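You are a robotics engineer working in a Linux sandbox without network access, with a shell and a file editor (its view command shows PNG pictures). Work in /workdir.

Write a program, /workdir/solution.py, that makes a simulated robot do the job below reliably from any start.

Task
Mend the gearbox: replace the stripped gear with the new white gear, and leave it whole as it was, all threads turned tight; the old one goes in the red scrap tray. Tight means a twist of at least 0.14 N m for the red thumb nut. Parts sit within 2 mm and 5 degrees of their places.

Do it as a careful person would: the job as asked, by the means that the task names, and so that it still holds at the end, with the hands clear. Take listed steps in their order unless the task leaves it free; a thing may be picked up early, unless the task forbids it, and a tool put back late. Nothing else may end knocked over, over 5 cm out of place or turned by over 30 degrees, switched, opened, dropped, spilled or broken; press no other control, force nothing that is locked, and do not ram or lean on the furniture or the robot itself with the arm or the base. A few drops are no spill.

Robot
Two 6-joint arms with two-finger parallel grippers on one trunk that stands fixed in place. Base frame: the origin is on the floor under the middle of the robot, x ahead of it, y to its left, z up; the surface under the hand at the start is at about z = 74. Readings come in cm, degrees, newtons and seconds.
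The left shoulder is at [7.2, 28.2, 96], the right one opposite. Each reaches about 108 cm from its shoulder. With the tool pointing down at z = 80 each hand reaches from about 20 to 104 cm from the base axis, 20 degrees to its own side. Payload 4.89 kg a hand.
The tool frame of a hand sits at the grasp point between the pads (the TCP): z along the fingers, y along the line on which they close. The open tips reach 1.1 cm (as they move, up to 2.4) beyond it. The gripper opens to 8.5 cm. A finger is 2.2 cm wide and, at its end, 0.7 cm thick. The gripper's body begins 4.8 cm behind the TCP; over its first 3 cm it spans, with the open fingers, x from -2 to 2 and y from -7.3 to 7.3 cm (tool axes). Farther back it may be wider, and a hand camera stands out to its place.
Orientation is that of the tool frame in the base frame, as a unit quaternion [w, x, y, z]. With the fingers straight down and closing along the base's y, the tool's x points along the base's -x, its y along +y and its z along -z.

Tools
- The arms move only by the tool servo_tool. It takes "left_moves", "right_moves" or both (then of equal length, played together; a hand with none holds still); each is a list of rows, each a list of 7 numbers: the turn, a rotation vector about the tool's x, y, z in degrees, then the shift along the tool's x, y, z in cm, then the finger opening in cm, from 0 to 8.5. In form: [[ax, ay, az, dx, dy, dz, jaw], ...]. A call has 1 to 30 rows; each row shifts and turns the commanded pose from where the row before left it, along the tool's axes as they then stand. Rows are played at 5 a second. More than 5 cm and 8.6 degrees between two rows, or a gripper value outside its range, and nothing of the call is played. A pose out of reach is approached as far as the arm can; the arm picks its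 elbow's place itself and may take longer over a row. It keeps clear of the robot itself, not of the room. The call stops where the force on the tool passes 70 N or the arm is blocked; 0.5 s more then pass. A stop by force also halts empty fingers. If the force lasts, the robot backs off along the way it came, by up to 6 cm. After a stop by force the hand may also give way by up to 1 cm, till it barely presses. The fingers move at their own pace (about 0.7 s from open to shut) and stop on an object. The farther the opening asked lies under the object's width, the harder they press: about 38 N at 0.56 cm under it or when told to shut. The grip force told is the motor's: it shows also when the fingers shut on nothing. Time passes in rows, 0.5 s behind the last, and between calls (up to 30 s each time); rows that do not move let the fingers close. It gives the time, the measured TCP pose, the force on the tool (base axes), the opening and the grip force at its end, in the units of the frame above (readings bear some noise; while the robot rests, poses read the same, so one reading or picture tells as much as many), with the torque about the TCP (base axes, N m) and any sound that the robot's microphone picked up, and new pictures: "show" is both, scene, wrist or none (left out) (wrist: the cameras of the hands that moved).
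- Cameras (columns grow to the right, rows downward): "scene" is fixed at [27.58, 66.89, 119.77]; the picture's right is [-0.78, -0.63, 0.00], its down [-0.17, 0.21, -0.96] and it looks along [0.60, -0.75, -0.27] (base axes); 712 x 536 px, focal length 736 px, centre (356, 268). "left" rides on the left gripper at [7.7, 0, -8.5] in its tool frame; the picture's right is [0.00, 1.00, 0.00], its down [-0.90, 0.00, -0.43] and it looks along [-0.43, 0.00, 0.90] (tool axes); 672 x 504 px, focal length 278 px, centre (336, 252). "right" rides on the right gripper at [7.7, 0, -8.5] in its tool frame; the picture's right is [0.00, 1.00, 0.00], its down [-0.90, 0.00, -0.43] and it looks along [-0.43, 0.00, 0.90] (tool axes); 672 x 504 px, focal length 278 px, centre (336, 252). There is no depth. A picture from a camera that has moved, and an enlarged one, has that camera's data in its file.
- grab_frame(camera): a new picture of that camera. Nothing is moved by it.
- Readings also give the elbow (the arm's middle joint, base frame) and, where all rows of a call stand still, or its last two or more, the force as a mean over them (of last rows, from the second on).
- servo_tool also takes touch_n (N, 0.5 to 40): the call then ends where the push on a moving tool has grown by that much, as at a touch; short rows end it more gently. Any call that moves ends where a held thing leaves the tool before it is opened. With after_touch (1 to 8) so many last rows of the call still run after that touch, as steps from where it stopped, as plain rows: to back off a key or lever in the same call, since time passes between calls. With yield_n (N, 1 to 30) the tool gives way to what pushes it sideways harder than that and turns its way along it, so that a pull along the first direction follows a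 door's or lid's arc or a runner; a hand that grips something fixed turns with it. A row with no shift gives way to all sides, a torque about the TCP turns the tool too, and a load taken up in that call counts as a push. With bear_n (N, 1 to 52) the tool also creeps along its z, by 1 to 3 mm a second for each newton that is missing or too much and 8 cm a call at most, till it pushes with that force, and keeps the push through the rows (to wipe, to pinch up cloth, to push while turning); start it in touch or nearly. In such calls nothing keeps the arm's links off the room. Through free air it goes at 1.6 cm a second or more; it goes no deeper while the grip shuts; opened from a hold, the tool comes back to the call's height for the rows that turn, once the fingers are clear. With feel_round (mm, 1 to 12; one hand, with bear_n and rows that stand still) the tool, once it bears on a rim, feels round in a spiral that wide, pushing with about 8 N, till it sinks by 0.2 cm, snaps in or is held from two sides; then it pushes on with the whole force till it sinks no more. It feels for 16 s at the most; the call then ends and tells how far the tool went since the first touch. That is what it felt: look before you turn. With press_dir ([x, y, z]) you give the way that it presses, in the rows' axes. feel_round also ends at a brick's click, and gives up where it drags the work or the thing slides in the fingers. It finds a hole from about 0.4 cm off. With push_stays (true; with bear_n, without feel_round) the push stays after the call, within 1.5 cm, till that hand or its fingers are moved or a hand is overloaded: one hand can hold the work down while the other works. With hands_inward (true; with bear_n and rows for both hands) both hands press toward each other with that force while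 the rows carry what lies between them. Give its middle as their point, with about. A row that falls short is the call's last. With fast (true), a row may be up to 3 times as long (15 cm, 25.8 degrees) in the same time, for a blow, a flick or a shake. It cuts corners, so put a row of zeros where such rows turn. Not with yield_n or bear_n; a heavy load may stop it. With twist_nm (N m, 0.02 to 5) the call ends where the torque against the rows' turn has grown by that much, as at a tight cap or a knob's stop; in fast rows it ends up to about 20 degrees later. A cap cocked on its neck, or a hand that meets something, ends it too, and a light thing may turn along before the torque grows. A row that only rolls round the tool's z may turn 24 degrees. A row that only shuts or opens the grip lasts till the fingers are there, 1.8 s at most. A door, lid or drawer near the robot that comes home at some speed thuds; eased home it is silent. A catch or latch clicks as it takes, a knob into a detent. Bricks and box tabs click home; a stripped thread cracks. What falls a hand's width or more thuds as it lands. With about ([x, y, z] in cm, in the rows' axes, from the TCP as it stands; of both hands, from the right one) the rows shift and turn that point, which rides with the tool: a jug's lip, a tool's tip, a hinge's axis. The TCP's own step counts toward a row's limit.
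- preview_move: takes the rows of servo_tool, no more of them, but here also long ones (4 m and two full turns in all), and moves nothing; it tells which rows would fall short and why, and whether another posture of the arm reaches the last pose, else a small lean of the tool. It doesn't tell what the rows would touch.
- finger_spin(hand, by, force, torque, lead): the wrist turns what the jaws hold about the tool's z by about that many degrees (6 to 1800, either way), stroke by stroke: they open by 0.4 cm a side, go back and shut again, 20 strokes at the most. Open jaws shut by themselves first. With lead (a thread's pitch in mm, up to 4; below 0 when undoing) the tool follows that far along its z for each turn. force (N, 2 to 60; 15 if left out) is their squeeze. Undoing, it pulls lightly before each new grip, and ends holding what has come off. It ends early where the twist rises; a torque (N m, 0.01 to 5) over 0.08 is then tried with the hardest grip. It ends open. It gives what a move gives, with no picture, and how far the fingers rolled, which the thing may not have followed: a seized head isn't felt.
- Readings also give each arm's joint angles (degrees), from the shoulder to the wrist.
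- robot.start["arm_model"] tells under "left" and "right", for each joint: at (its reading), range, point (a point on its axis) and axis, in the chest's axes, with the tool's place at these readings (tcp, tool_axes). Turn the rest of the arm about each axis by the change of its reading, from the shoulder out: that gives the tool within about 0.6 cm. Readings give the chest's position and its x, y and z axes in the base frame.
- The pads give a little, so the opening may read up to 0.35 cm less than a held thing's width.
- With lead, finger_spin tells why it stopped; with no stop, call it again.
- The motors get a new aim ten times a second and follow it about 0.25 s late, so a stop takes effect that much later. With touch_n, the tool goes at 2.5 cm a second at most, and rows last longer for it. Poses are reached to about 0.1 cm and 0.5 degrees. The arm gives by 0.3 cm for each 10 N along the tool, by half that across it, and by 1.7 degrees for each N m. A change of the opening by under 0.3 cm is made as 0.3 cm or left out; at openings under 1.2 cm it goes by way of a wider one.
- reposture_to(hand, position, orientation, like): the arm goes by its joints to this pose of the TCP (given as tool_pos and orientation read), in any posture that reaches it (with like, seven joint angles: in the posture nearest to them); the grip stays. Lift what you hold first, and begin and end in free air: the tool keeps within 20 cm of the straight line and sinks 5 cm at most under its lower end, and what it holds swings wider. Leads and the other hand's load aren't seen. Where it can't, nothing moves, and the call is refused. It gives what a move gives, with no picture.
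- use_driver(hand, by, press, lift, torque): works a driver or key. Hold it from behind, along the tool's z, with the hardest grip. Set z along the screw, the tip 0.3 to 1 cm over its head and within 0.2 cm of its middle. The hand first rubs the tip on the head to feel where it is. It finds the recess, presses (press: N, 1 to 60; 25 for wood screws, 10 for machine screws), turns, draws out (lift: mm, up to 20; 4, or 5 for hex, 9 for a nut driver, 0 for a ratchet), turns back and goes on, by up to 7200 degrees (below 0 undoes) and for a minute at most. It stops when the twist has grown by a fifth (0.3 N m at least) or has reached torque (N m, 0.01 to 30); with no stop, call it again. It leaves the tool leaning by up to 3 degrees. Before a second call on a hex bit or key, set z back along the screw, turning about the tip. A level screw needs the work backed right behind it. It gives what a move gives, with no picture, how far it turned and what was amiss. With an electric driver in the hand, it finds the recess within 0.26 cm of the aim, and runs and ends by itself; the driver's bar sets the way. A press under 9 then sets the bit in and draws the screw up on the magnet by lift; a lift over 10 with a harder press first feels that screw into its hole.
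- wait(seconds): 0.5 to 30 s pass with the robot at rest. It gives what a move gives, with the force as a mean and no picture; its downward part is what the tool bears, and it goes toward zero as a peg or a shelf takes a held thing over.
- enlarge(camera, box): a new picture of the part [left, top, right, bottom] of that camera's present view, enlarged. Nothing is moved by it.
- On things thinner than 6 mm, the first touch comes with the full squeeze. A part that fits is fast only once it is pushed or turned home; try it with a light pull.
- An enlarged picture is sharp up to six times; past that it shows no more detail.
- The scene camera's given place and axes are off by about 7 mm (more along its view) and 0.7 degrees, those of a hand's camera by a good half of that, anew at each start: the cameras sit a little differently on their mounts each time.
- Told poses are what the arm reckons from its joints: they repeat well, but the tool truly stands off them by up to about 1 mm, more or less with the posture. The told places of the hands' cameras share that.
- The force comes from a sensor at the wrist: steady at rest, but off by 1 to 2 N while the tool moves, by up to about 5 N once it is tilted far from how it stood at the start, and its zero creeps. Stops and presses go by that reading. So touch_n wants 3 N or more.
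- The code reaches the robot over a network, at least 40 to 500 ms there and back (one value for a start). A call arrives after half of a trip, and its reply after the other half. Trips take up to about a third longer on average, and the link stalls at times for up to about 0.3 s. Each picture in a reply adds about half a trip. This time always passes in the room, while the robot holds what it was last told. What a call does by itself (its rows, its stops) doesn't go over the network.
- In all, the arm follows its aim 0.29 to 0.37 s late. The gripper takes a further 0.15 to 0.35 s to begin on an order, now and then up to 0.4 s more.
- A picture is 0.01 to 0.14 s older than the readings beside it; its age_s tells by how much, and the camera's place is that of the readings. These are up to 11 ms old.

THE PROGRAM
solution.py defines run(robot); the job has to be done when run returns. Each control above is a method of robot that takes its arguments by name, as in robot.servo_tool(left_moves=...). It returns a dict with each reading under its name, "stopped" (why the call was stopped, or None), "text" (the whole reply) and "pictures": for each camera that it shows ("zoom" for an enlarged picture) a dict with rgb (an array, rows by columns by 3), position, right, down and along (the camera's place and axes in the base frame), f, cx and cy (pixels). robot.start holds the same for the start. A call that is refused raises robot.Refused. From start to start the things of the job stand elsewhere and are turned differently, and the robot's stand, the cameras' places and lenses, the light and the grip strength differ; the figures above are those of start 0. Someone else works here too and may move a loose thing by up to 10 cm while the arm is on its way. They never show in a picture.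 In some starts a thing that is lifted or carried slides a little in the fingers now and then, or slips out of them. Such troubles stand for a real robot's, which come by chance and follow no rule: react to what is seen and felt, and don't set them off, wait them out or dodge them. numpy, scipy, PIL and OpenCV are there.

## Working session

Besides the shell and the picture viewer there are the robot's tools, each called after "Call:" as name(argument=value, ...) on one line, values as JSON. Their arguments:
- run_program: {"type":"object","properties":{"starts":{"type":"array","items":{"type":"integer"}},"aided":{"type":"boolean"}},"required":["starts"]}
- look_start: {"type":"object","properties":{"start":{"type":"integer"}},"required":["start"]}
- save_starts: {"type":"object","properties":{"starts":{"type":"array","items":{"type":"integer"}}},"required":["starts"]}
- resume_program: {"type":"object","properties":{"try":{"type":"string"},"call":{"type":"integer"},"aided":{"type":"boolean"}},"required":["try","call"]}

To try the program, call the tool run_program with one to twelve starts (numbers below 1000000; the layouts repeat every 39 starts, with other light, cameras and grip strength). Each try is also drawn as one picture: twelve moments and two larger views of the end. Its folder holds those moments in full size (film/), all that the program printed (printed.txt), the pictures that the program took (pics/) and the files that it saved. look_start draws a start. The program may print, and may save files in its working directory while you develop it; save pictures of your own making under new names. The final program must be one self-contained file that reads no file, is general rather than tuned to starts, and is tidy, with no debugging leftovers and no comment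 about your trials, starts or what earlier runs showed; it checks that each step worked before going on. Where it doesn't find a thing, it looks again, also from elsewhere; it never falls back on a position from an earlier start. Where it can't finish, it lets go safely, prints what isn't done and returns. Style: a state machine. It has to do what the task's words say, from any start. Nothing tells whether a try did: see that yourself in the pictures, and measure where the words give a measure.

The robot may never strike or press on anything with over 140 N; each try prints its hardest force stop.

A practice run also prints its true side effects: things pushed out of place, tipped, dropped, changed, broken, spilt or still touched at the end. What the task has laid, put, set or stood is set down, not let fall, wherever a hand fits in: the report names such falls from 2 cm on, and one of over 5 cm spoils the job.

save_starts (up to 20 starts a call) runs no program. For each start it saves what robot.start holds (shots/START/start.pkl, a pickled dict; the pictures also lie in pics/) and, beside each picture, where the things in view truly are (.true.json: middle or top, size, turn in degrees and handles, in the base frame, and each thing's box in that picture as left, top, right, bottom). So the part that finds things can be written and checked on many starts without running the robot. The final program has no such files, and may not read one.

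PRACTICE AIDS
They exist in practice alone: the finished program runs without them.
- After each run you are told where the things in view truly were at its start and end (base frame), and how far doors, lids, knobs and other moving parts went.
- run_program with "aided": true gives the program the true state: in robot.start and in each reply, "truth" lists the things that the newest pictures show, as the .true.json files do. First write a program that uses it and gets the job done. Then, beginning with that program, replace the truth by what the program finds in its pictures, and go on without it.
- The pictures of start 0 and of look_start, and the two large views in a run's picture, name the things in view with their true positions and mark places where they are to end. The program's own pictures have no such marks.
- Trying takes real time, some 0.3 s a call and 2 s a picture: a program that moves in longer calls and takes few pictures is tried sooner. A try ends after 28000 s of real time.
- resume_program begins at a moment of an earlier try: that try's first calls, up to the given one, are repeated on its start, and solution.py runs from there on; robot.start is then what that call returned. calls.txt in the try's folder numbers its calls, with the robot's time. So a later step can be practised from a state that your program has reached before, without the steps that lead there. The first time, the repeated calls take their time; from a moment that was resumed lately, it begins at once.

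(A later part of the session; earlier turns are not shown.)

```bash
cd /workdir && sed -n 1,370p src/c_job.py
```

```text
# ---------------------------------------------------------------- parts

PITCH, THREAD_LENGTH = 0.08, 0.5
LEAST_LEAN, MOST_LEAN = -40, 70  # how far a hand may lean close to the table: camera down, camera up

Grasp = collections.namedtuple("Grasp", "cost hand width")


class Thing:
    def __init__(self, name, shape):
        self.name, self.shape, self.pose = name, shape, None


class Part(Thing):
    """A part of the gearbox: its seat, the tip that it goes over, and how it is gripped."""

    def __init__(self, name, shape, x, z, tip_z, width, finger_z):
        super().__init__(name, shape)
        self.seat, self.tip_z, self.mounted = pose((x, 0, z)), tip_z, True
        self.width, self.finger_z = width, finger_z
        self.hand_yaw = 0 if x >= 0 else 180  # fingers across the box, camera over its middle
        self.thread = THREAD_LENGTH if shape is NUT else 0.0
        self.turns_on = self.thread / PITCH
        self.proper = self.from_above(0, 0)
        self.grasps = sorted(self.all_grasps(), key=lambda grasp: grasp.cost)

    def grasp_at(self, cost, tips, yaw, pitch, width):
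        hand = pose(yaw=self.hand_yaw + yaw) @ pose(tips, turn=(0, pitch, 0)) @ pose(UP * finger_reach(width))
        return Grasp(cost, hand, width)

    def from_above(self, yaw, pitch, aside=0.0):
        tips = (aside, 0, self.finger_z + 1.1 * abs(np.sin(np.radians(pitch))))
        return self.grasp_at(1.5 * abs(pitch) + 4 * abs(aside), tips, yaw, pitch, self.width)

    def by_the_rim(self, yaw, pitch, depth):
        """A grasp for a part that has tumbled; it is the better the nearer to upright it can bring it."""
        width, z, aside = {NUT: (self.width, 1.0, 0), COVER: (self.width, 0.3, 8.4)}.get(self.shape, (5.05, 0.4, 0))
        deep = depth - 0.3 * (self.shape is NUT)
        tips = (aside - 0.4 * np.sin(np.radians(pitch)), 0, z - deep * np.cos(np.radians(pitch)))
        tilt_left = abs(pitch - np.clip(pitch, LEAST_LEAN, MOST_LEAN))
        return self.grasp_at(50 + 0.6 * tilt_left + 0.1 * abs(pitch) - 10 * depth, tips, yaw, pitch, width)

    def all_grasps(self):
        yaws, asides = (range(0, 360, 10), (0,)) if self.shape.round else ((0, 180), range(-8, 9, 2))
        for yaw, pitch, aside in itertools.product(yaws, range(-20, 21, 10), asides):
            yield self.from_above(yaw, pitch, aside)
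        for yaw, pitch, depth in itertools.product(yaws, range(-170, 181, 10), (0.4, 0.15)):
            if self.shape.round or pitch > 0:
                yield self.by_the_rim(yaw, pitch, depth)

    def well_held(self, grip, width):
        return width == self.width and tilt_of(grip) < 12 and np.hypot(*grip[:2, 3]) < 1.5


# ---------------------------------------------------------------- the job

TABLE_Z = 74.0
STROKE = 312.0
TIGHT, AIMED_TWIST = 0.14, 0.24
HOVER = 5.0
ATTEMPTS = 12
LIKE_ENOUGH = 0.6  # the share of its outline that a thing has to show to be recognised

# Where a hand goes to look over the table: ahead, to its own side, above the table, and its yaw.
LOOKOUTS = [(62, 4, 32, 0), (74, 10, 32, 0), (64, 24, 30, 0), (48, 10, 30, 0), (80, 16, 24, -90), (70, 8, 32, 90),
            (90, 6, 20, 90), (90, 20, 20, 0)]
RESTING_PLACE = (42, 33, 34)
# The poses from which a camera sights a nut: yaw, lean, and the hand's place as seen from the nut.
SIGHTING_POSES = [(0, (0, 0, 0), (-2, 0, 17)), (0, (-22, -8, 0), (0, 0, 7)), (0, (22, -8, 0), (0, 0, 7)),
                  (-90, (0, 0, 0), (7, -7, 6)), (-120, (0, -20, 0), (0, 0, 7)),
                  (120, (0, 0, 0), (0, 0, 6)), (90, (0, 0, 0), (7, 7, 6))]
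# Shifts to try, in turn, when a bore lands beside its pin.
PROBES = [(0, 0)] * 2 + [(radius * np.cos(angle), radius * np.sin(angle)) for radius, count in ((0.13, 4), (0.24, 7))
                         for angle in np.linspace(0, 2 * np.pi, count, endpoint=False)]


class Job:
    """Each state is a method that does one step, checks it, and returns the next state."""

    def __init__(self, robot):
        self.arms = [Arm(robot, "right"), Arm(robot, "left")]
        self.box, self.tray = Thing("gearbox", bed_shape()), Thing("scrap tray", tray_shape())
        self.nuts = [Part(f"thumb nut at the {end} end", NUT, x, SEAT_Z["nut"], STUD_TIP_Z, 2.05, 0.3)
                     for end, x in (("motor", STUD_X), ("output", -STUD_X))]
        cover = Part("cover", COVER, 0, SEAT_Z["cover"], HUB_TOP_Z, 4.85, 0.35)
        yellow = Part("yellow gear", output_gear_shape(), SHAFT_X["output"], SEAT_Z["output"], SHAFT_TIP_Z, 1.35, 1.2)
        green, self.stripped, self.white = (
            Part(f"{name} gear", gear_shape(colour), SHAFT_X[shaft], SEAT_Z[shaft], SHAFT_TIP_Z, 2.05, 0.95)
            for name, colour, shaft in (("green", "green", "second"), ("stripped", "tan", "first"),
                                        ("white", "grey", "first")))
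        self.white.mounted = False
        self.parts = [*self.nuts, cover, yellow, green, self.stripped, self.white]
        self.agenda = [(part, "table") for part in (*self.nuts, cover, yellow, green)] + [(self.stripped, "tray")]
        self.agenda += [(part, "seat") for part in (self.white, green, yellow, cover, *self.nuts)]
        self.spots, self.clutter = np.zeros((0, 3)), np.zeros((0, 3))
        self.plan, self.failed_hands = None, []
        self.attempts, self.setbacks, self.ready = 0, 0, False

    def run(self):
        state = self.find_gearbox
        while state:
            try:
                state = state()
            except Trouble as trouble:
                print(f"{state.__name__}: {trouble}")
                state = self.recover(state)

    def recover(self, state):
        """The state to go on with after trouble in the given one."""
        if state in (self.finish, self.give_up):
            return None
        if self.arm.load and self.part.mounted:
            self.arm.release()
        if self.plan and state in (self.approach, self.grasp):
            self.failed_hands.append(self.plan.hand)
        if not self.ready or not self.agenda:
            return self.retry(state)
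        return self.retry(self.park if self.arm.load else self.locate)

    def retry(self, state):
        self.attempts += 1
        self.setbacks += 1
        return state if self.attempts < ATTEMPTS and self.setbacks < 5 * ATTEMPTS else self.give_up

    # What is known

    @property
    def part(self):
        return self.agenda[0][0]

    @property
    def destination(self):
        return self.agenda[0][1]

    @property
    def table_z(self):
        return TABLE_Z if self.box.pose is None else self.box.pose[2, 3] - BOARD_THICKNESS

    @property
    def clear_z(self):
        return self.table_z + BOARD_THICKNESS + HUB_TOP_Z + 1.0

    @property
    def front(self):
        """The way across the box that leads towards the robot."""
        return -np.sign(self.box.pose[0, 1]) * self.box.pose[:3, 1]

    def seat_of(self, part):
        return self.box.pose @ part.seat

    def seated(self, part, slack=0.0):
        offset = inverse(self.seat_of(part)) @ part.pose
        return part.mounted and offset[2, 3] < 0.2 + 1.4 * slack and tilt_of(offset) < 5

    def in_tray(self, part):
        return np.all(np.abs(apply(inverse(self.tray.pose) @ part.pose, part.shape.middle)) < (4, 3, 2.5))

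    def may_rest_at(self, thing, middles):
        """Which of the places are on or about the board, and no higher than what could bear the thing."""
        x, y, z = apply(inverse(self.box.pose), middles).T
        on_box = (np.abs(x) < 11) & (np.abs(y) < 5) & (thing is not self.tray)
        return (np.abs(x) < 40) & (np.abs(y) < 36) & (z > -1) & (z < np.where(on_box, 12, 2 + thing.shape.height))

    def assembly(self):
        shape = bed_shape()
        for part in self.parts:
            if part.mounted and (part.turns_on or not part.thread):
                shape.add(part.shape, part.seat[:3, 3])
        return shape

    def others(self, thing):
        """The shapes and poses of all other known things."""
        return [(other.shape, self.arm.hand @ self.arm.grip if other is self.arm.load else other.pose)
                for other in (self.box, self.tray, *self.parts) if other is not thing and other.pose is not None]

    def obstacles(self, thing):
        return np.vstack([apply(frame, shape.hull()) for shape, frame in self.others(thing)])

    # Planning

    def station(self, arm, ahead, aside, height, yaw=0):
        side = np.sign(arm.shoulder[1])
        return arm.within_reach(pose((ahead, side * aside, self.table_z + height), side * yaw))

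    def nearest_arm(self, frame):
        return min(self.arms, key=lambda arm: np.linalg.norm(arm.shoulder - frame[:3, 3]))

    def can_visit(self, arm, hand):
        """Whether the arm gets to the pose from above, with its wrist clear of the other arm."""
        across = -np.sign(arm.shoulder[1]) * apply(hand, UP * arm.hand_length)[1]
        return across < 20 and arm.reaches(shifted(hand, UP * max(0, self.clear_z + 3.7 - hand[2, 3])))

    def choose(self, arm, part, options):
        """Of grasps in the order of their cost, the best one that has room for the open hand, or None."""
        things, fixtures, best = self.obstacles(part), apply(self.box.pose, BOARD.points), None
        for cost, hand, width in options:
            if best and cost >= best.cost:
                break
            if not self.can_visit(arm, hand):
                continue
            body, back = hand_and_camera_shape(width + SLACK), inverse(hand)
            corners = apply(inverse(self.box.pose) @ hand, np.vstack([body.corners(), hand_shape(width).corners()]))
            room = 5 * min(BOARD.distance(corners), body.distance(apply(back, fixtures)))
            for way_out in (0, HOVER / 2, HOVER):
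                room = room and min(room, body.distance(apply(back, things) - UP * way_out))
            cost += 30 * max(0.0, 0.7 - room) + abs(wrap(yaw_of(hand) - yaw_of(arm.aim))) / 60
            cost += 25 * sum(not COVER.differs(hand, failed, 1.5, 25) for failed in self.failed_hands)
            if room > 0.1 and (not best or cost < best.cost):
                best = Grasp(cost, hand, width)
        return best

    def plan_grasp(self, arm, part):
        if part.mounted:
            hand = pose(part.pose[:3, 3], yaw_of(self.box.pose)) @ part.proper.hand
            return part.proper._replace(hand=hand) if self.can_visit(arm, hand) else None
        options = (grasp._replace(hand=part.pose @ grasp.hand) for grasp in part.grasps)
        return self.choose(arm, part, (grasp for grasp in options if tilt_of(grasp.hand) < 3 - LEAST_LEAN))

    def plan_parking(self, arm, part):
        """A free spot, and the hand's pose that sets its load down there as upright as it can."""
        tumbled = tilt_of(arm.grip) > 25
        lean = np.clip(-np.degrees(np.arctan2(arm.grip[0, 2], arm.grip[2, 2])), LEAST_LEAN, MOST_LEAN)
        lean = MOST_LEAN if tilt_of(arm.grip) > 165 else lean
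        things, clutter = (cKDTree(points[:, :2]) for points in (self.obstacles(part), self.clutter))
        wish = self.seat_of(part)[:3, 3] + (24 if part.shape is COVER else 14) * self.front
        underside, middle = arm.underside(), apply(arm.grip, part.shape.middle)
        for spot in sorted(self.spots, key=lambda spot: np.linalg.norm(spot - wish)):
            if tumbled:
                hands = [pose(yaw=arm.heading(pose(spot)) + by) @ pose(turn=(0, lean, 0)) for by in (0, 35, -35)]
            else:
                hands = [arm.holding(pose(yaw=yaw_of(self.box.pose) + by)) for by in (0, 180)]
            for hand in hands:
                hand = shifted(hand, spot - [*apply(hand, middle)[:2], apply(hand, underside)[:, 2].min()])
                footprint = apply(hand, underside)[::5, :2]
                if (things.query(footprint)[0].min() > 3.2 + 2.5 * tumbled
                        and clutter.query(footprint)[0].min() > 2.6 + 2.5 * tumbled
                        and all(self.can_visit(either, pose(spot)) for either in self.arms)
                        and self.choose(arm, part, [Grasp(0, shifted(hand, UP * 0.2), arm.width)])):
                    return spot, hand
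        self.note_free_table()
        raise Trouble(f"there is no free place for the {part.name}")

    def plan_scrapping(self, arm):
        """The hand's pose for setting the stripped gear into the tray; it leans only if it has to."""
        floor = apply(self.tray.pose, UP * TRAY_FLOOR)
        inwards = unit((arm.shoulder - floor) * [1, 1, 0])
        options = []
        for by, lean in ((0, 0), (0.7, 0), (0.7, 6), (0.7, 12), (0.7, 18), (0.7, 26)):
            place = floor + by * inwards + UP * self.stripped.shape.radius * np.sin(np.radians(lean))
            frame = pose(place, turn=lean * np.cross(UP, inwards)) @ pose(yaw=yaw_of(self.tray.pose))
            options += [Grasp(by + lean, arm.holding(frame @ pose(yaw=yaw)), arm.width) for yaw in range(0, 360, 30)]
        best = self.choose(arm, self.stripped, options)
        if not best:
            raise Trouble("the scrap tray is out of reach")
        return best.hand

    def can_deliver(self, arm, grip, width):
        if self.destination == "table":
            return True
        if not self.part.well_held(grip, width):
            return False
        if self.destination == "tray":
            return arm is self.nearest_arm(self.tray.pose)
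        return self.can_visit(arm, self.seat_of(self.part) @ inverse(self.squared(grip)))

    def squared(self, grip):
        """The same grip, with the part counted as turned to face the hand as it does in the box."""
        off, period = yaw_of(grip) + self.part.hand_yaw, self.part.shape.period
        return grip @ pose(yaw=-period * round(off / period) if period else -off)

    # Moving

    def use(self, arm):
        """Work with this arm from now on; the other one makes room."""
        for other in self.arms:
            if other is not arm:
                self.rest(other)
        self.arm = arm

    def rest(self, arm):
        place = self.station(arm, *RESTING_PLACE)
        if np.linalg.norm((arm.aim - place)[:3, 3]) > 1:
            arm.travel(place, self.clear_z, WIDE_OPEN)

    def travel(self, goal, jaw=WIDE_OPEN):
        self.arm.travel(goal, self.clear_z, SHUT if self.arm.load else jaw)

    def descend(self, hand, jaw):
        self.arm.move(hand @ pose(UP * 3), jaw)
        if self.arm.move(hand, step=0.4, touch_n=6) and self.arm.hand[2, 3] > hand[2, 3] + 0.25:
            self.arm.move(hand @ pose(UP * HOVER), step=1.5)
            raise Trouble(f"the hand touched something on its way to the {self.part.name}")

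    def set_down(self, hand):
        """Lower the load till it touches, and let go if that is about at the given pose of the hand."""
        touched = self.arm.move(shifted(hand, UP * 0.5), step=0.4, touch_n=5)
        touched = touched or self.arm.move(shifted(hand, UP * -1.5), step=0.12, touch_n=4)
        if not touched or self.arm.hand[2, 3] > hand[2, 3] + 0.7 + 0.2 * self.attempts:
            raise Trouble(f"no free surface was felt for the {self.part.name}")
        self.let_go()

    def let_go(self):
        self.part.pose = self.arm.hand @ self.arm.grip
        self.arm.release()
        self.arm.move(self.arm.aim @ pose(UP * HOVER), step=1.5)

    # Looking

    def note(self, thing, view, frame, score):
        """Believe a fit if it is good enough; returns whether it was."""
        shape = thing.shape
        if score < LIKE_ENOUGH or view.share_in_sight(shape, frame) < 0.3 or view.colour_share(shape, frame) < 0.6:
            return False
        thing.pose = frame
        if thing in self.parts:
            offset = inverse(self.seat_of(thing)) @ frame
            thing.mounted = np.hypot(*offset[:2, 3]) < 0.4 and -0.5 < offset[2, 3] < 1.2 and tilt_of(offset) < 15
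        return True

    def confirm(self, thing):
        """Whether a close look shows the thing much as it is believed to lie; renews its pose."""
        shape = thing.shape
        view = self.arm.view(apply(thing.pose, shape.middle), shape.radius + 0.9, self.others(thing))
        spread = [0.25, 0.25, 0.25, 4, 4, {0: 0, 30: 10}.get(shape.period, 2)]
        return self.note(thing, view, *fit(view, shape, thing.pose, spread))

    def recognise(self, thing, guess):
        """Whether a close look shows the thing, lying any way up, near a guess; renews its pose."""
        def allowed(middles):
            off = np.linalg.norm(view.project(middles) - view.project(middle), axis=1) / view.scale(middle)
            return (off < 0.8 + 0.2 * shape.radius) & self.may_rest_at(thing, middles)

        shape, middle = thing.shape, apply(guess, thing.shape.middle)
        view = self.arm.view(middle, shape.radius + 1.4, self.others(thing))
        options = search(view, shape, self.table_z + np.arange(0.8, 12.5, 1.4), allowed)
        frame, score = identify(view, shape, [guess, *distinct(shape, options, 12, 2.0, 25)])
        return allowed(apply(frame, [shape.middle]))[0] and self.note(thing, view, frame, score)

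    def look_around(self, thing):
        """Look for a thing in all that the camera sees."""
        def allowed(middles):
            fitting, pixels = self.may_rest_at(thing, middles), view.project(middles)
            for middle in twins:
                fitting &= np.linalg.norm(pixels - view.project(middle), axis=1) > 1.5 * view.scale(middle)
            return fitting

        view = self.arm.view(blockers=self.others(thing))
        twins = [apply(frame, shape.middle) for shape, frame in self.others(thing)
                 if shape.radius == thing.shape.radius]
        options = search(view, thing.shape, self.table_z + np.array([1.0, 2.6, 7.5, 10.5]), allowed)
        return any(self.recognise(thing, guess) for guess in distinct(thing.shape, options, 4, 3.0, 181))

    def lookouts(self, thing):
        """Arms and poses to look from: first over the thing's last known place, then all over the table."""
        arms = [self.arm] + [arm for arm in self.arms if arm is not self.arm and not self.arm.load]
        if thing.pose is not None:
            arm = self.arm if self.arm.load else self.nearest_arm(thing.pose)
            for yaw in (0, 110, -110):
                yield arm, arm.within_reach(pose((*thing.pose[:2, 3], self.table_z + 20), yaw) @ pose((3, 0, 0)))
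        for lookout, arm in itertools.product(LOOKOUTS, arms):
            yield arm, self.station(arm, *lookout)

    def find(self, thing):
        if self.look_around(thing):
            return
        for arm, hand in self.lookouts(thing):
            self.use(arm)
```

```bash
cd /workdir && sed -n 371,710p src/c_job.py
```

```text
            self.travel(hand)
            if self.look_around(thing):
                return
        raise Trouble(f"the {thing.name} was not found")

    def still_there(self, part):
        if part.mounted:
            self.locate_box(part)
        return self.confirm(part) if part.mounted else self.recognise(part, part.pose)

    def locate_box(self, near):
        """Renew the pose of the box, which stands loose, from a look at it around a part's seat."""
        shape, held = self.assembly(), self.arm.load
        blockers = [(held.shape, self.arm.hand @ self.arm.grip)] if held else []
        for doubt in (0.15, 0.8):
            view = self.arm.view(self.seat_of(near)[:3, 3] - 3 * self.arm.hand[:3, 0], 7 + 3 * doubt, blockers)
            frame, score = fit(view, shape, self.box.pose, [doubt, doubt, 0.1, 0, 0, 4 * doubt])
            if score > 0.5:
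                self.move_box(frame)
                return True
        return False

    def move_box(self, frame):
        for part in self.parts:
            if part.mounted:
                part.pose = frame @ (part.seat if part.pose is None else inverse(self.box.pose) @ part.pose)
        self.box.pose = frame

    def measure_grip(self):
        """See how the part sits in the fingers; returns whether it was recognised there."""
        arm, shape = self.arm, self.part.shape
        guess = arm.hand @ arm.grip
        view = arm.view(apply(guess, shape.middle), shape.radius + 1.0)
        roll = {0: 1, 30: 10}.get(shape.period, 1.5)
        results = [fit(view, shape, guess, [doubt, doubt / 3, doubt, 5 * doubt, 30 * doubt, roll], arm.hand[:3, :3])
                   for doubt in (0.2, 0.6)]
        frame, score = results[1] if results[1][1] > results[0][1] + 0.03 else results[0]
        arm.grip = self.squared(inverse(arm.hand) @ frame if score > 0.5 else arm.grip)
        self.part.pose = arm.hand @ arm.grip
        return score > 0.5

    def note_free_table(self):
        """Note the places in sight in front of the box, and all edges, as of things that lie there."""
        self.travel(self.arm.within_reach(pose(self.box.pose[:3, 3] + 14 * self.front + UP * 30)))
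        view = self.arm.view(blockers=self.others(None))
        foot = self.box.pose[:3, 3] - UP * BOARD_THICKNESS
        spots = np.array([foot + out * self.front + along * self.box.pose[:3, 0]
                          for out in range(13, 28) for along in range(-24, 25)])
        edges = view.on_plane(view.edges[view.edge_strengths > 0.09], self.table_z)
        self.spots, self.clutter = spots[view.shows(spots)], edges[view.shows(edges)]

    # States: getting ready

    def find_gearbox(self):
        shape = closed_box_shape()
        self.use(self.arms[self.attempts % 2])
        for lookout in LOOKOUTS:
            self.travel(self.station(self.arm, *lookout))
            z = self.table_z + BOARD_THICKNESS + SEAT_Z["cover"] + shape.middle[2]
            options = search(self.arm.view(), shape, [z], lambda middles: np.abs(middles[:, 1]) < 45)
            for guess in distinct(shape, options, 3, 3.0, 90):
                view = self.arm.view(guess[:3, 3], shape.radius)
                frame, score = fit(view, shape, guess, [0.4, 0.4, 0.6, 0.5, 0.5, 2])
                if score > 0.5 and view.colour_share(shape, frame) > 0.9:
                    self.move_box(pose(frame[:3, 3] - UP * SEAT_Z["cover"], yaw_of(frame)))
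                    return self.calibrate
        raise Trouble("the gearbox was not found")

    def calibrate(self):
        """Each hand sights the nut on its side from all round, to learn how its camera sits."""
        for arm in self.arms:
            self.use(arm)
            nut = min(self.nuts, key=lambda nut: np.linalg.norm(nut.pose[:3, 3] - arm.shoulder))
            top, sightings = apply(nut.pose, UP * NUT.height), []
            for yaw, lean, place in SIGHTING_POSES:
                self.travel(arm.within_reach(pose(top, turn=lean) @ pose(yaw=yaw) @ pose(place)))
                doubt = 0.5 if len(sightings) < 5 else 0.2
                view = arm.view(top, NUT.radius + 4 * doubt)
                frame, score = fit(view, NUT, pose(top - UP * NUT.height), [doubt, doubt, doubt, 1, 1, 10])
                if score > 0.5:
                    sightings.append((arm.hand, view.told, apply(inverse(view.camera) @ frame, UP * NUT.height)))
                    top = arm.calibrate(sightings, top)
            if len(sightings) < len(SIGHTING_POSES) - 1:
                raise Trouble(f"the {arm.side} camera did not get enough sightings of the {nut.name}")
            self.move_box(shifted(self.box.pose, top - apply(nut.pose, UP * NUT.height)))
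            if not self.locate_box(nut):
                raise Trouble("the gearbox was not recognised")
        return self.survey_table

    def survey_table(self):
        self.note_free_table()
        self.find(self.tray)
        self.find(self.white)
        self.ready, self.attempts = True, 0
        return self.approach

    # States: taking a part

    def locate(self):
        """Look for a part that is not where, or not as, it was believed to be."""
        if not (self.part.mounted and self.confirm(self.part)):
            self.part.mounted = False
            self.find(self.part)
        return self.approach

    def approach(self):
        """Hover over the part and see that it still lies as the hand means to take it."""
        def cost(arm):
            grasp = plans[arm]
            direct = self.can_deliver(arm, inverse(grasp.hand) @ part.pose, grasp.width)
            return grasp.cost - 10 * direct - 0.5 * arm.spare_reach(grasp.hand) - 1.5 * (arm is self.arm)

        part, self.plan = self.part, None
        for _ in range(5):
            plans = {arm: grasp for arm in self.arms if (grasp := self.plan_grasp(arm, part))}
            if not plans:
                if self.destination == "tray" and self.in_tray(part):
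                    return self.next_part
                raise Trouble(f"no hand can get at the {part.name}")
            self.use(min(plans, key=cost))
            meant = self.plan = plans[self.arm]
            self.travel(meant.hand @ pose(UP * (HOVER - 1 if part.mounted else HOVER)), meant.width + SLACK)
            if not self.still_there(part):
                raise Trouble(f"the {part.name} was not seen where it had been")
            if self.destination == "seat" and self.seated(part, part.thread):
                return self.check
            self.plan = self.plan_grasp(self.arm, part)
            if self.plan and not COVER.differs(self.plan.hand, meant.hand, 1.0, 16):
                return self.unscrew if part.thread and part.mounted else self.grasp
        raise Trouble(f"the {part.name} could not be approached")

    def grasp(self):
        self.descend(self.plan.hand, self.plan.width + SLACK)
        self.arm.take(self.part, self.plan.width)
        return self.lift

    def wound(self, nut, roll):
        """The pose for gripping a nut on its stud with the wrist rolled by so much."""
        hand = pose(nut.pose[:3, 3]) @ nut.proper.hand
        return hand @ pose(yaw=roll - self.arm.wrist_roll(hand))

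    def unscrew(self):
        """Undo a nut stroke by stroke, and pull lightly at the last one to feel that it is off."""
        arm, nut = self.arm, self.part
        start, loose, rise = self.wound(nut, -STROKE / 2), nut.width + SLACK, UP * PITCH * STROKE / 360
        self.descend(start, loose)
        idle_force = arm.force[2]
        while nut.turns_on + 0.3 > STROKE / 360:
            end = start @ pose(yaw=STROKE)
            higher = shifted(end, rise)
            arm.take(nut, nut.width)
            arm.play(arm.rolling(start, STROKE, SHUT) + arm.pause(end, SHUT, 1) + arm.pause(end, loose, 1)
                     + arm.pause(higher, loose, 1) + arm.rolling(higher, -STROKE, loose))
            arm.load, start, nut.pose = None, shifted(start, rise), shifted(nut.pose, rise)
            nut.turns_on = max(0.0, nut.turns_on - STROKE / 360)
        arm.take(nut, nut.width)
        pulled = start @ pose(UP * 0.12)
        tested = pulled @ pose(UP * 0.3, STROKE)
        arm.play([(pulled, SHUT)] + arm.rolling(pulled, STROKE, SHUT) + arm.pause(tested, SHUT, 6))
        nut.turns_on = 0.0
        if arm.force[2] < idle_force - 1.5:
            arm.move(start @ pose(UP * 0.05, STROKE), step=0.15)
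            raise Trouble(f"the {nut.name} still holds on its thread")
        return self.lift

    def lift(self):
        """Draw the part out gently, so that nothing comes along with it."""
        arm, part, start = self.arm, self.part, self.arm.aim
        way = self.box.pose[2, 3] + part.tip_z + 0.6 - part.pose[2, 3] if part.mounted else 2.0
        goal = start @ pose(UP * way)
        for _ in range(3):
            if not arm.move(goal, step=0.3, touch_n=4.5):
                part.mounted = False
                arm.move(arm.raised(goal, self.clear_z), step=2.5)
                return self.carry
        arm.move(start, step=0.2, touch_n=8)
        arm.release()
        raise Trouble(f"the {part.name} is stuck")

    # States: putting a part

    def carry(self):
        """Deliver the part, or set it on the table for a better grip or for the other hand."""
        arm = self.arm
        if not self.measure_grip() or self.destination == "table" or not self.can_deliver(arm, arm.grip, arm.width):
            return self.park
        return self.scrap if self.destination == "tray" else self.insert

    def park(self):
        for _ in range(2):
            spot, hand = self.plan_parking(self.arm, self.part)
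            grip = self.arm.grip
            self.travel(shifted(hand, UP * 3))
            self.measure_grip()
            if not self.part.shape.differs(grip, self.arm.grip, 0.3, 4):
                break
        self.spots = self.spots[np.linalg.norm(self.spots - spot, axis=1) > 1.5]
        self.set_down(hand)
        return self.check

    def scrap(self):
        for _ in range(4):
            hand, believed = self.plan_scrapping(self.arm), self.tray.pose
            self.travel(shifted(hand, UP * 4))
            if not self.confirm(self.tray):
                self.find(self.tray)
                return self.retry(self.carry)
            if not self.tray.shape.differs(self.tray.pose, believed, 0.7, 10):
                break
        self.set_down(hand)
        return self.check

    def insert(self):
        """Lower the part over its pin; feel for the bore and for a gap between the teeth."""
        arm, part = self.arm, self.part
        over = arm.raised(arm.holding(self.seat_of(part)), self.clear_z)
        self.travel(shifted(over, 5 * self.front))
        if not self.locate_box(part) or not self.measure_grip():
            raise Trouble(f"the {part.name} and the gearbox were not both recognised")
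        rest = self.seat_of(part) @ pose(UP * part.thread)
        entry = self.box.pose[2, 3] + part.tip_z - rest[2, 3]
        arm.move(arm.holding(rest @ pose(UP * (self.clear_z - rest[2, 3]))))
        gap, yaw, probes = entry + 0.4, 0.0, list(PROBES)
        shift = probes.pop(0)
        while probes and yaw < 40 and tilt_of(arm.grip) < 20:
            arm.move(arm.holding(rest @ pose((*shift, gap + 0.3), yaw)), step=1)
            before = np.inf
            while 0.2 < gap < before - 0.12:
                arm.move(arm.holding(rest @ pose((*shift, -0.12), yaw)), step=0.2, touch_n=6)
                before, gap = gap, (inverse(rest) @ arm.hand @ arm.grip)[2, 3]
            if gap <= 0.2:
                part.mounted = True
                self.let_go()
                return self.check
            self.measure_grip()
            gap = (inverse(rest) @ arm.hand @ arm.grip)[2, 3]
            if gap > entry - 0.4 or part.shape is COVER:
                shift = probes.pop(0)
            else:
                yaw += 4.0
        arm.move(arm.raised(arm.aim, self.clear_z), step=0.3)
        raise Trouble(f"the {part.name} did not go home")

    def check(self):
        """See where the part has come to lie; take it again if that is not where it belongs."""
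        part = self.part
        if not self.still_there(part):
            self.locate()
        if self.destination == "tray" and self.in_tray(part) and self.confirm(self.tray):
            return self.next_part
        if self.destination == "table" and part.pose[2, 3] < self.table_z + 1 and tilt_of(part.pose) < 25:
            return self.next_part
        if self.destination == "seat" and self.seated(part, part.thread):
            return self.tighten if part.thread else self.next_part
        return self.retry(self.approach)

    def tighten(self):
        """Run the nut down stroke by stroke till it is snug, turn it tight, and see that it is down."""
        arm, nut = self.arm, self.part
        start, loose, twist = self.wound(nut, STROKE / 2), nut.width + SLACK, 0.0
        home = self.seat_of(nut) @ nut.proper.hand
        self.descend(start, loose)
        for _ in range(12):
            pushed = start @ pose(UP * -0.12)
            arm.take(nut, nut.width)
            pace = 24 if nut.turns_on + 1.5 < nut.thread / PITCH else 12
            snug = arm.play([(pushed, SHUT)] + arm.rolling(pushed, -STROKE, SHUT, pace), twist_nm=0.12)
            nut.turns_on += (STROKE / 2 - arm.wrist_roll(arm.aim)) / 360
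            start = shifted(start, UP * max(home[2, 3] - start[2, 3], -PITCH * STROKE / 360))
            arm.release()
            arm.move(start, loose)
            if snug and (twist := self.torque_up(nut, start)) > TIGHT + 0.04:
                break
        arm.move(home @ pose(UP * (HOVER - 1)), step=1.5)
        nut.pose = self.seat_of(nut)
        if twist <= TIGHT + 0.04 or not self.still_there(nut) or not self.seated(nut):
            nut.turns_on = 0.0
            self.agenda.insert(0, (nut, "table"))
            raise Trouble(f"the {nut.name} did not go down tight on the cover")
        print(f"The {nut.name} is tight at {twist:.2f} N m.")
        return self.next_part

    def torque_up(self, nut, start):
        """Turn a snug nut on in small steps up to the twist aimed at; returns the most that it bore."""
        arm = self.arm
        idle, twists, most = arm.mean_twist(6), [0.0], 0.0
        arm.take(nut, nut.width)
        while most < AIMED_TWIST and len(twists) < 20:
            arm.move(arm.aim @ pose(yaw=-6))
            twists.append(arm.twist - idle)
            most = max(most, np.mean(twists[-2:]))
        arm.release()
        arm.move(start)
        return most

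    # States: ending

    def next_part(self):
        self.agenda.pop(0)
        self.attempts, self.failed_hands = 0, []
        return self.approach if self.agenda else self.inspect

    def inspect(self):
        """See that the stripped gear still lies in the tray."""
        arm, hand = next(self.lookouts(self.tray))
        self.use(arm)
        self.travel(hand)
        for thing in (self.tray, self.stripped):
            if not self.confirm(thing):
                self.find(thing)
        if self.in_tray(self.stripped):
            return self.finish
        self.agenda.append((self.stripped, "tray"))
        return self.retry(self.approach)

    def finish(self):
        for arm in self.arms:
            self.rest(arm)
        print("The gearbox is mended, and the stripped gear lies in the scrap tray.")

    def give_up(self):
        steps = [f"the {part.name} to the {place}" for part, place in self.agenda] or ["the last look at the tray"]
        print(f"Not done: {'; '.join(steps)}.")
        if self.arm.load:
            self.park()
        for arm in self.arms:
            self.rest(arm)


def run(robot):
    Job(robot).run()
```

```bash
cd /workdir && cat dev/harness.py dev/resume.py dev/dd.py dev/t4.py dev/t5.py dev/lg.sh dev/drops.py; ls runs
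```

```text
# ======== development harness
import builtins as _b, pickle as _pk, traceback as _tb, time as _time
np.set_printoptions(precision=2, suppress=True, linewidth=200)
_D = dict(n=0, clock=0.0, fit=0, truth=[])
def _log(*a):
    with open('log.txt', 'a') as f: _b.print(*a, file=f)
def print(*a):
    _log('PRINT', *a); _b.print(f"[{_D['n']}]", *a)
def _d(fr): return f"{fr[:3,3].round(2).tolist()} y{yaw_of(fr):.1f} a{np.degrees(fr[:2,2]).round(1).tolist()}" + (' FLIP' if fr[2,2] < 0 else '')
class _R:
    def __init__(s, r): s._r = r; s.start = r.start; s.Refused = r.Refused
    def __getattr__(s, name):
        def call(**kw):
            rep = getattr(s._r, name)(**kw); _D['n'] += 1; _D['clock'] = rep.get('clock', _D['clock'])
            if rep.get('truth'): _D['truth'] = rep['truth']
            if name == 'servo_tool':
                k = 'left' if 'left_moves' in kw else 'right'; w, x, y, z = rep[k + '_orientation']
                H = pose(rep[k + '_tool_pos'], turn=Rotation.from_quat([x, y, z, w]).as_rotvec(degrees=True)) @ TOOL_TO_HAND
                extra = {a: b for a, b in rep.items() if not a.startswith(('left', 'right', 'chest', 'stopped')) and a not in ('text', 'pictures', 'truth', 'clock', 'arm_model')}
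                _log(f"  {_D['n']} {rep['clock']} {k[0]} n{len(kw[k + '_moves'])}", *[f'{a}={b}' for a, b in kw.items() if 'moves' not in a], _d(H), 'F', rep.get(k + '_mean force', rep[k + '_wrist_force']), 'Tz', rep[k + '_wrist_torque'][2], 'o', rep[k + '_opening'], rep[k + '_grasp_force'], (rep['stopped'] or '')[:75], extra or '')
            return rep
        return call
_fit = fit
def fit(view, shape, guess, spread, *a, **k):
    fr, sc = _fit(view, shape, guess, spread, *a, **k); _D['fit'] += 1
    name = f"f{_D['fit']:03d}"
    im = view.rgb.copy(); p, t = view.outline(shape, fr)
    if len(p):
        for q, w in zip(view.project(apply(fr, p)), view.match(fr, p, t, 1)[2]):
            cv2.circle(im, (int(q[0]*16), int(q[1]*16)), 18, (0,255,255) if w > 0.5 else (255,0,255), -1, cv2.LINE_AA, 4)
    cv2.putText(im, f'{name} {sc:.2f}', (5, 22), 0, 0.7, (255, 255, 255), 2)
    cv2.imwrite(name + '.jpg', im[..., ::-1])
    _pk.dump(dict(png=cv2.imencode('.png', view.rgb)[1], told=view.told, camera=view.camera, f=view.focal, c=view.centre + 0.5, blockers=[(vars(s), f) for s, f in view.blockers], shape=vars(shape), guess=guess, spread=spread, a=a, result=fr, score=sc, truth=_D['truth']), open(name + '.pkl', 'wb'))
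    mid = apply(fr, shape.middle); T = [t for t in _D['truth'] if 'centre' in t and 'yaw' in t]
    t = min(T, key=lambda t: np.linalg.norm(mid - t['centre'])) if T else None
    _log(f"    {name} r{shape.radius} s{sc:.2f} v{view.share_in_sight(shape, fr):.2f} c{view.colour_share(shape, fr) if shape.spots else 1:.2f}", _d(fr), 'moved', (fr - guess)[:3, 3].round(2).tolist(), *(['true', t['name'][:8], (t['centre'] - mid).round(2).tolist(), t['yaw'], t.get('tilt')] if t else []))
    return fr, sc
def _save(j, name):
    things = [j.box, j.tray, *j.parts]
    plain = lambda o, skip: {k: v for k, v in vars(o).items() if k not in skip and isinstance(v, (np.ndarray, np.generic, int, float, bool, type(None)))}
    _pk.dump(dict(name=name, things=[plain(t, ('seat', 'width', 'finger_z', 'tip_z')) for t in things], arms=[plain(a, ('load',)) for a in j.arms], loads=[things.index(a.load) if a.load else None for a in j.arms],
                  job=plain(j, ()), arm=j.arms.index(j.arm), agenda=[(things.index(p), d) for p, d in j.agenda]), open(f"s{_D['n']:04d}_{name}.pkl", 'wb'))
def _trace(cls, name):
    f = getattr(cls, name)
    def g(self, *a, **k):
        _log(f"== {name} {self.agenda[0][0].name + ' ' + self.agenda[0][1] if self.agenda else ''} [{_D['n']}] t={_D['clock']}")
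        if name not in ('find', 'measure_grip', 'torque_up'): _save(self, name)
        out = f(self, *a, **k)
        if name == 'measure_grip': _log('    grip', _d(self.arm.grip))
        if name == 'calibrate':
            for arm in self.arms: _log('    cal', arm.side, arm.mount_error[:3, 3], turn_of(arm.mount_error), arm.camera_shift)
        return out
    g.__name__ = name; setattr(cls, name, g)
for _n in 'find_gearbox calibrate survey_table approach grasp unscrew lift carry park scrap insert check tighten torque_up finish give_up find measure_grip inspect turn_over'.split():
    if hasattr(Job, _n): _trace(Job, _n)
_mt = Arm.mean_twist
def _mean_twist(self, *a, **k):
    v = _mt(self, *a, **k); _log(f'    twist {v:.3f}'); return v
Arm.mean_twist = _mean_twist
def run(robot):
    t0 = _time.time()
    try: Job(_R(robot)).run()
    except Exception: _log(_tb.format_exc()); _b.print(_tb.format_exc()[-700:])
    _b.print('calls', _D['n'], 'sim', _D['clock'], 'real', round(_time.time() - t0))
import sys,glob,base64,zlib,subprocess
f=glob.glob(f'/workdir/runs/{sys.argv[1]}/s{int(sys.argv[2]):04d}_*.pkl')[0]
extra=sys.argv[3] if len(sys.argv)>3 else 'pass'
open('/workdir/dev/res.py','w').write('''
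import base64, zlib
_S = _pk.loads(zlib.decompress(base64.b64decode(%r)))
def run(robot):
    t0 = _time.time(); _D['n'] = %d
    r = _R(robot); r.start = dict(robot.start); r.start.setdefault('pictures', {}); r.start['pictures'] = dict(r.start['pictures'] or {})
    for k in ('left', 'right'): r.start['pictures'][k] = r.grab_frame(camera=k)['pictures'][k]
    if 'arm_model' not in r.start: r.start['arm_model'] = %r
    j = Job(r); things = [j.box, j.tray, *j.parts]
    for o, d in zip(things + j.arms + [j], _S['things'] + _S['arms'] + [_S['job']]): vars(o).update(d)
    for a, l in zip(j.arms, _S['loads']): a.load = None if l is None else things[l]
    j.arm = j.arms[_S['arm']]; j.agenda = [(things[i], d) for i, d in _S['agenda']]
    j.find_gearbox = getattr(j, _S['name'])
    try:
        %s
        j.run()
    except Exception: _log(_tb.format_exc()); _b.print(_tb.format_exc()[-700:])
    _b.print('calls', _D['n'], 'sim', _D['clock'], 'real', round(_time.time() - t0))
''' % (base64.b64encode(zlib.compress(open(f,'rb').read())), int(sys.argv[2]), __import__('pickle').load(open('/workdir/shots/0/start.pkl','rb'))['arm_model'], extra))
print(f); subprocess.run(['/workdir/build.sh','dev/res.py'])
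import sys, pickle, time, glob, numpy as np, cv2
exec(''.join(open('/workdir/src/'+f).read() for f in ('a_vision.py','b_arm.py','c_job.py')))
np.set_printoptions(precision=2, suppress=True, linewidth=170)
class R:
    start=pickle.load(open('/workdir/shots/0/start.pkl','rb')); Refused=ValueError
def dview(f, blockers=()):
    d=pickle.load(open(f,'rb')); t=d['told']
    pic=dict(rgb=cv2.imdecode(d['png'],1), right=t[:3,0], down=t[:3,1], along=t[:3,2], position=t[:3,3], f=d['f'], cx=d['c'][0], cy=d['c'][1])
    b=[(hand_shape(d['opening']), d['hand'])] if 'hand' in d else []
    return View(pic, d['camera'], b+list(blockers)), d
def draw(v, items, text=''):
    im = v.rgb.copy()
    for shape, fr in items:
        p, t = v.outline(shape, fr)
        if not len(p): continue
        w = v.match(fr, p, t, 1)[2]
        for q, k in zip(v.project(apply(fr, p)), w):
            cv2.circle(im, (int(q[0]*16), int(q[1]*16)), 28, (0,255,255) if k>0.5 else (255,0,255), -1, cv2.LINE_AA, 4)
    cv2.putText(im, text, (5,30), 0, 1.0, (255,255,255), 2)
    return im
def sheet(ims, cols=3, out='/tmp/a.jpg', W=2000):
    ims = list(ims)
    while len(ims)%cols: ims.append(ims[0]*0)
    im = np.vstack([np.hstack(ims[i:i+cols]) for i in range(0,len(ims),cols)])
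    if im.shape[1]>W: im = cv2.resize(im,(W,int(im.shape[0]*W/im.shape[1])), interpolation=cv2.INTER_AREA)
    cv2.imwrite(out, im[...,::-1])
exec(open('/workdir/dev/dd.py').read())
from multiprocessing import Pool
cv2.setNumThreads(1)
j=Job(R)
NAMES=['red thumb nut']*2+['gearbox cover','yellow output gear','green gear','stripped gear','white gear']
def setup(f):
    d=pickle.load(open(f,'rb')); part=j.parts[d['part']]
    bl=[(j.box.shape,d['poses'][0]),(j.tray.shape,d['poses'][1])]+[(p.shape,P) for p,P,m in zip(j.parts,d['poses'][2:],d['mounted']) if m and p is not part]
    v,d=dview(f,bl); z=pickle.load(open(f[:-5]+'z.pkl','rb')); vz=dview(f[:-5]+'z.pkl')[0] if f[-5]=='w' else v
    T=min((t for t in z['truth'] if t['name']==NAMES[d['part']] and 'centre' in t), key=lambda t: np.linalg.norm(vz.project(np.array(t['centre']))-vz.size/2))
    return v,d,part,T
def one(f):
    v,d,part,T=setup(f); shape=part.shape; c=np.array(T['centre']); t0=time.time()
    px=v.project(c); lim=(1.2+0.2*shape.radius)*v.scale(c)
    fr=search(v,shape,74+np.array([0.8,2.2,3.6,7,8.5,10,11.5]),lambda m: np.linalg.norm(v.project(m)-px,axis=1)<lim); t1=time.time()
    G=distinct(fr,10,lambda c: (tilt_of(c) if shape.round else np.linalg.norm(turn_of(c)))<25)
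    out=[]
    for k,g in enumerate(G):
        F,sc=fit(v,shape,g,[0.6,0.12,0.12,{0:8,30:10}.get(shape.period,2),7,7],basis(apply(g,shape.middle)-v.camera[:3,3],v.camera[:3,0]))
        out.append(((sc-0.45)*len(v.outline(shape,F)[0])*v.scale(F[:3,3])/v.scale(c),sc,F,k))
    out.sort(key=lambda o:-o[0])
    if not out: return f,None,'none'
    e,sc,F,k=out[0]; rival=next((o for o in out if tilt_of(inverse(F)@o[2])>25),(0,0))
    err=np.linalg.norm(apply(F,shape.middle)-c); bad=err>0.5 or abs(tilt_of(F)-T['tilt'])>5
    return f,F,f"{'BAD' if bad else 'ok '} {f[14:-4]} {part.name[:5]} s{sc:.2f} v{v.share_in_sight(shape,F):.2f} c{v.colour_share(shape,F):.1f} e{e:.0f} k{k} rival {rival[0]:.0f}/{rival[1]:.2f} err {err:.2f} tilt {tilt_of(F):.0f}/{T['tilt']} t {t1-t0:.1f}+{time.time()-t1:.1f}"
if __name__=='__main__':
    fs=sorted(glob.glob(sys.argv[1]))
    with Pool(2) as P: res=P.map(one,fs,1)
    pickle.dump(res,open('/tmp/t4.pkl','wb')); open('/tmp/t4.txt','w').write('\n'.join(r[2] for r in res)+'\n')
# wide search rank + grasp feasibility on the drop data
src=open('/workdir/dev/t4.py').read(); exec(src[:src.index("if __name__")])
def restore(d):
    for t,P in zip((j.box,j.tray,*j.parts),d['poses']): t.pose=P
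    for p,m in zip(j.parts,d['mounted']):
        p.mounted=m
        if not m and p is not j.white: p.pose=None
def wide(f):
    v,d,part,T=setup(f); restore(d); c=np.array(T['centre']); t0=time.time()
    o=search(v,part.shape,74+np.array([1.0,2.6,7.5,10.5]),lambda m:j.may_rest_at(part,m)); G=distinct(part.shape,o,8,3.0,181)
    e=[np.linalg.norm(v.project(apply(g,part.shape.middle))-v.project(c))/v.scale(c) for g in G]
    return f[14:-4],part.name[:5],next((k for k,x in enumerate(e) if x<0.8+0.2*part.shape.radius),-1),int(v.shows(c[None])[0]),T['tilt'],round(time.time()-t0),np.round(e[:3],1).tolist()
def plan(r):
    f,F,txt=r; d=pickle.load(open(f,'rb')); restore(d); part=j.parts[d['part']]; part.pose=F; t0=time.time(); out=[]
    for a in j.arms:
        g=j.plan_grasp(a,part); out.append('none' if g is None else f"c{g.cost:.0f} w{g.width} lean{tilt_of(g.hand):.0f} p{tilt_of(inverse(F)@g.hand):.0f}")
    return f"{f[14:-7]} {part.name[:5]} {apply(inverse(j.box.pose)@F,part.shape.middle).round(1)} t{tilt_of(F):.0f} "+' | '.join(out)+f' {time.time()-t0:.0f}s'
if __name__=='__main__':
    res=[r for r in pickle.load(open('/tmp/t4.pkl','rb')) if r[2][:2]=='ok']
    with Pool(2) as P:
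        if sys.argv[1]=='wide':
            out=P.map(wide,[r[0][:-5]+'w.pkl' for r in res][::int(sys.argv[2])],1); print(np.bincount([o[2]+1 for o in out]),max(o[5] for o in out))
            for o in out:
                if o[2]: print(o)
        else: open('/tmp/t5.txt','w').write('\n'.join(P.map(plan,list({r[0][:-7]:r for r in res}.values()),1))+'\n')
#!/bin/bash
# usage: lg.sh run from to
awk -v a=$2 -v b=$3 '/^  [0-9]+ /{n=$1} n>=a && n<=b' /workdir/runs/$1/log.txt | sed 's/, /,/g; s/stopped in row/row/; s/the force on the tool changed by.*/TOUCH/; s/thumb nut at the //' | cut -c1-${4:-190}

# ======== practice only: let parts go in the air and picture how they land
import os as _os
_NAMES = {'thum': 'red thumb nut', 'cove': 'gearbox cover', 'yell': 'yellow output gear', 'gree': 'green gear', 'stri': 'stripped gear', 'whit': 'white gear'}
class Drop(Job):
    rng = np.random.default_rng(int.from_bytes(_os.urandom(4), 'big')); k = 0; count = 0
    def keep(s, v, tag, **x):
        _pk.dump(dict(png=cv2.imencode('.png', v.rgb)[1], told=v.told, camera=v.camera, f=v.focal, c=v.centre + 0.5, hand=s.arm.hand, opening=s.arm.opening, truth=_D['truth'], part=s.parts.index(s.part),
                      poses=[t.pose for t in (s.box, s.tray, *s.parts)], mounted=[p.mounted for p in s.parts], **x), open(f'd{s.k:02d}_{tag}.pkl', 'wb'))
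    def true(s):
        T = [t for t in _D['truth'] if t['name'] == _NAMES[s.part.name[:4]] and 'centre' in t]
        if s.part in s.nuts:
            o = [n for n in s.nuts if n is not s.part][0]; T = [t for t in T if np.linalg.norm(apply(o.pose, NUT.middle) - t['centre']) > 1.0]
        return T[0] if T else None
    def survey_table(s):
        n1, n2, cover, yellow, green, stripped, white = s.parts
        s.agenda = [(p, 'table') for p in (n1, n2, cover, yellow, green, stripped, white, cover)]
        return Job.survey_table(s)
    def carry(s):
        part, arm, r = s.part, s.arm, s.rng
        if part.shape is COVER and len(s.agenda) > 1: return Job.carry(s)
        s.k += 1; s.count += 1
        out = r.choice([0, r.uniform(0, 5), r.uniform(0, 5), r.uniform(5, 16)])
        hand = arm.raised(arm.holding(shifted(s.seat_of(part), out * s.front)), s.clear_z)
        v = r.choice([0, 0, 1, -1]) * 3.0 * s.front * (out > 0)
        hand = arm.within_reach(arm.raised(hand @ pose(turn=(*r.normal(size=2) * (2 if part.shape is COVER else 7), 0)), s.clear_z))
        s.travel(shifted(hand, -3 * v))
        arm.load = None
        try: arm.play([(shifted(hand, (i - 2) * v), 8.5) for i in range(5)])
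        except Trouble as e: _log(e)
        arm.jaw = 8.5; t = None
        for tag, yaw, h in (('a', 0, 17), ('b', 110 * np.sign(arm.shoulder[1]), 17), ('c', 0, 32)):
            if tag == 'c' and t: break
            at = hand[:3, 3] if t is None else t['centre']
            s.travel(arm.within_reach(pose((at[0], np.clip(at[1], -32, 32), s.table_z + h), yaw) @ pose((3, 0, 0))))
            s.keep(arm.view(), tag + 'w', at=hand); t = s.true() or t
            if s.true(): s.keep(arm.view(np.array(t['centre']) + r.normal(size=3) * 0.4, part.shape.radius + 2), tag + 'z', at=hand)
        _log('DROP', s.k, part.name[:9], f'out {out:.1f} v {v @ s.front:.0f}', t and ((np.array(t['centre']) - s.box.pose[:3, 3]).round(1).tolist(), t['tilt'], 'away', round(np.linalg.norm((t['centre'] - hand[:3, 3])[:2]), 1)))
        part.pose = pose((40, 0, 10)) if t is None else pose(np.array(t['centre']) - part.shape.middle, t['yaw'] + 180)
        if t and t['tilt'] < 4 and s.count < 3 and t['centre'][2] < 78 and abs(t['centre'][1]) < 25 and any(s.plan_grasp(a, part) is not None for a in s.arms): return s.approach
        s.count = 0
        return s.next_part
    def find(s, thing):
        if s.ready: raise Trouble('lost')
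        Job.find(s, thing)
    def recover(s, state, trouble):
        _log('TROUBLE', trouble); s.count = 0
        if not s.ready or not s.agenda or 'blocked' in str(trouble): return None
        return s.carry if s.arm.load and s.rng.random() < 0.7 else s.next_part
    def finish(s): return None
def run(robot):
    t0 = _time.time()
    try: Drop(_R(robot)).run()
    except Exception: _log(_tb.format_exc()); _b.print(_tb.format_exc()[-400:])
    _b.print('calls', _D['n'], 'sim', _D['clock'], 'real', round(_time.time() - t0))
003_start0
004_start0
005_start0
006_start11
006_start2
006_start4
006_start9
007_start11
007_start2
007_start9
008_start0
008_start9
009_start0
010_start9
011_start0
011_start20
011_start7
011_start9
012_start1
012_start10
012_start12
012_start14
012_start15
012_start16
012_start2
012_start22
012_start3
012_start4
```

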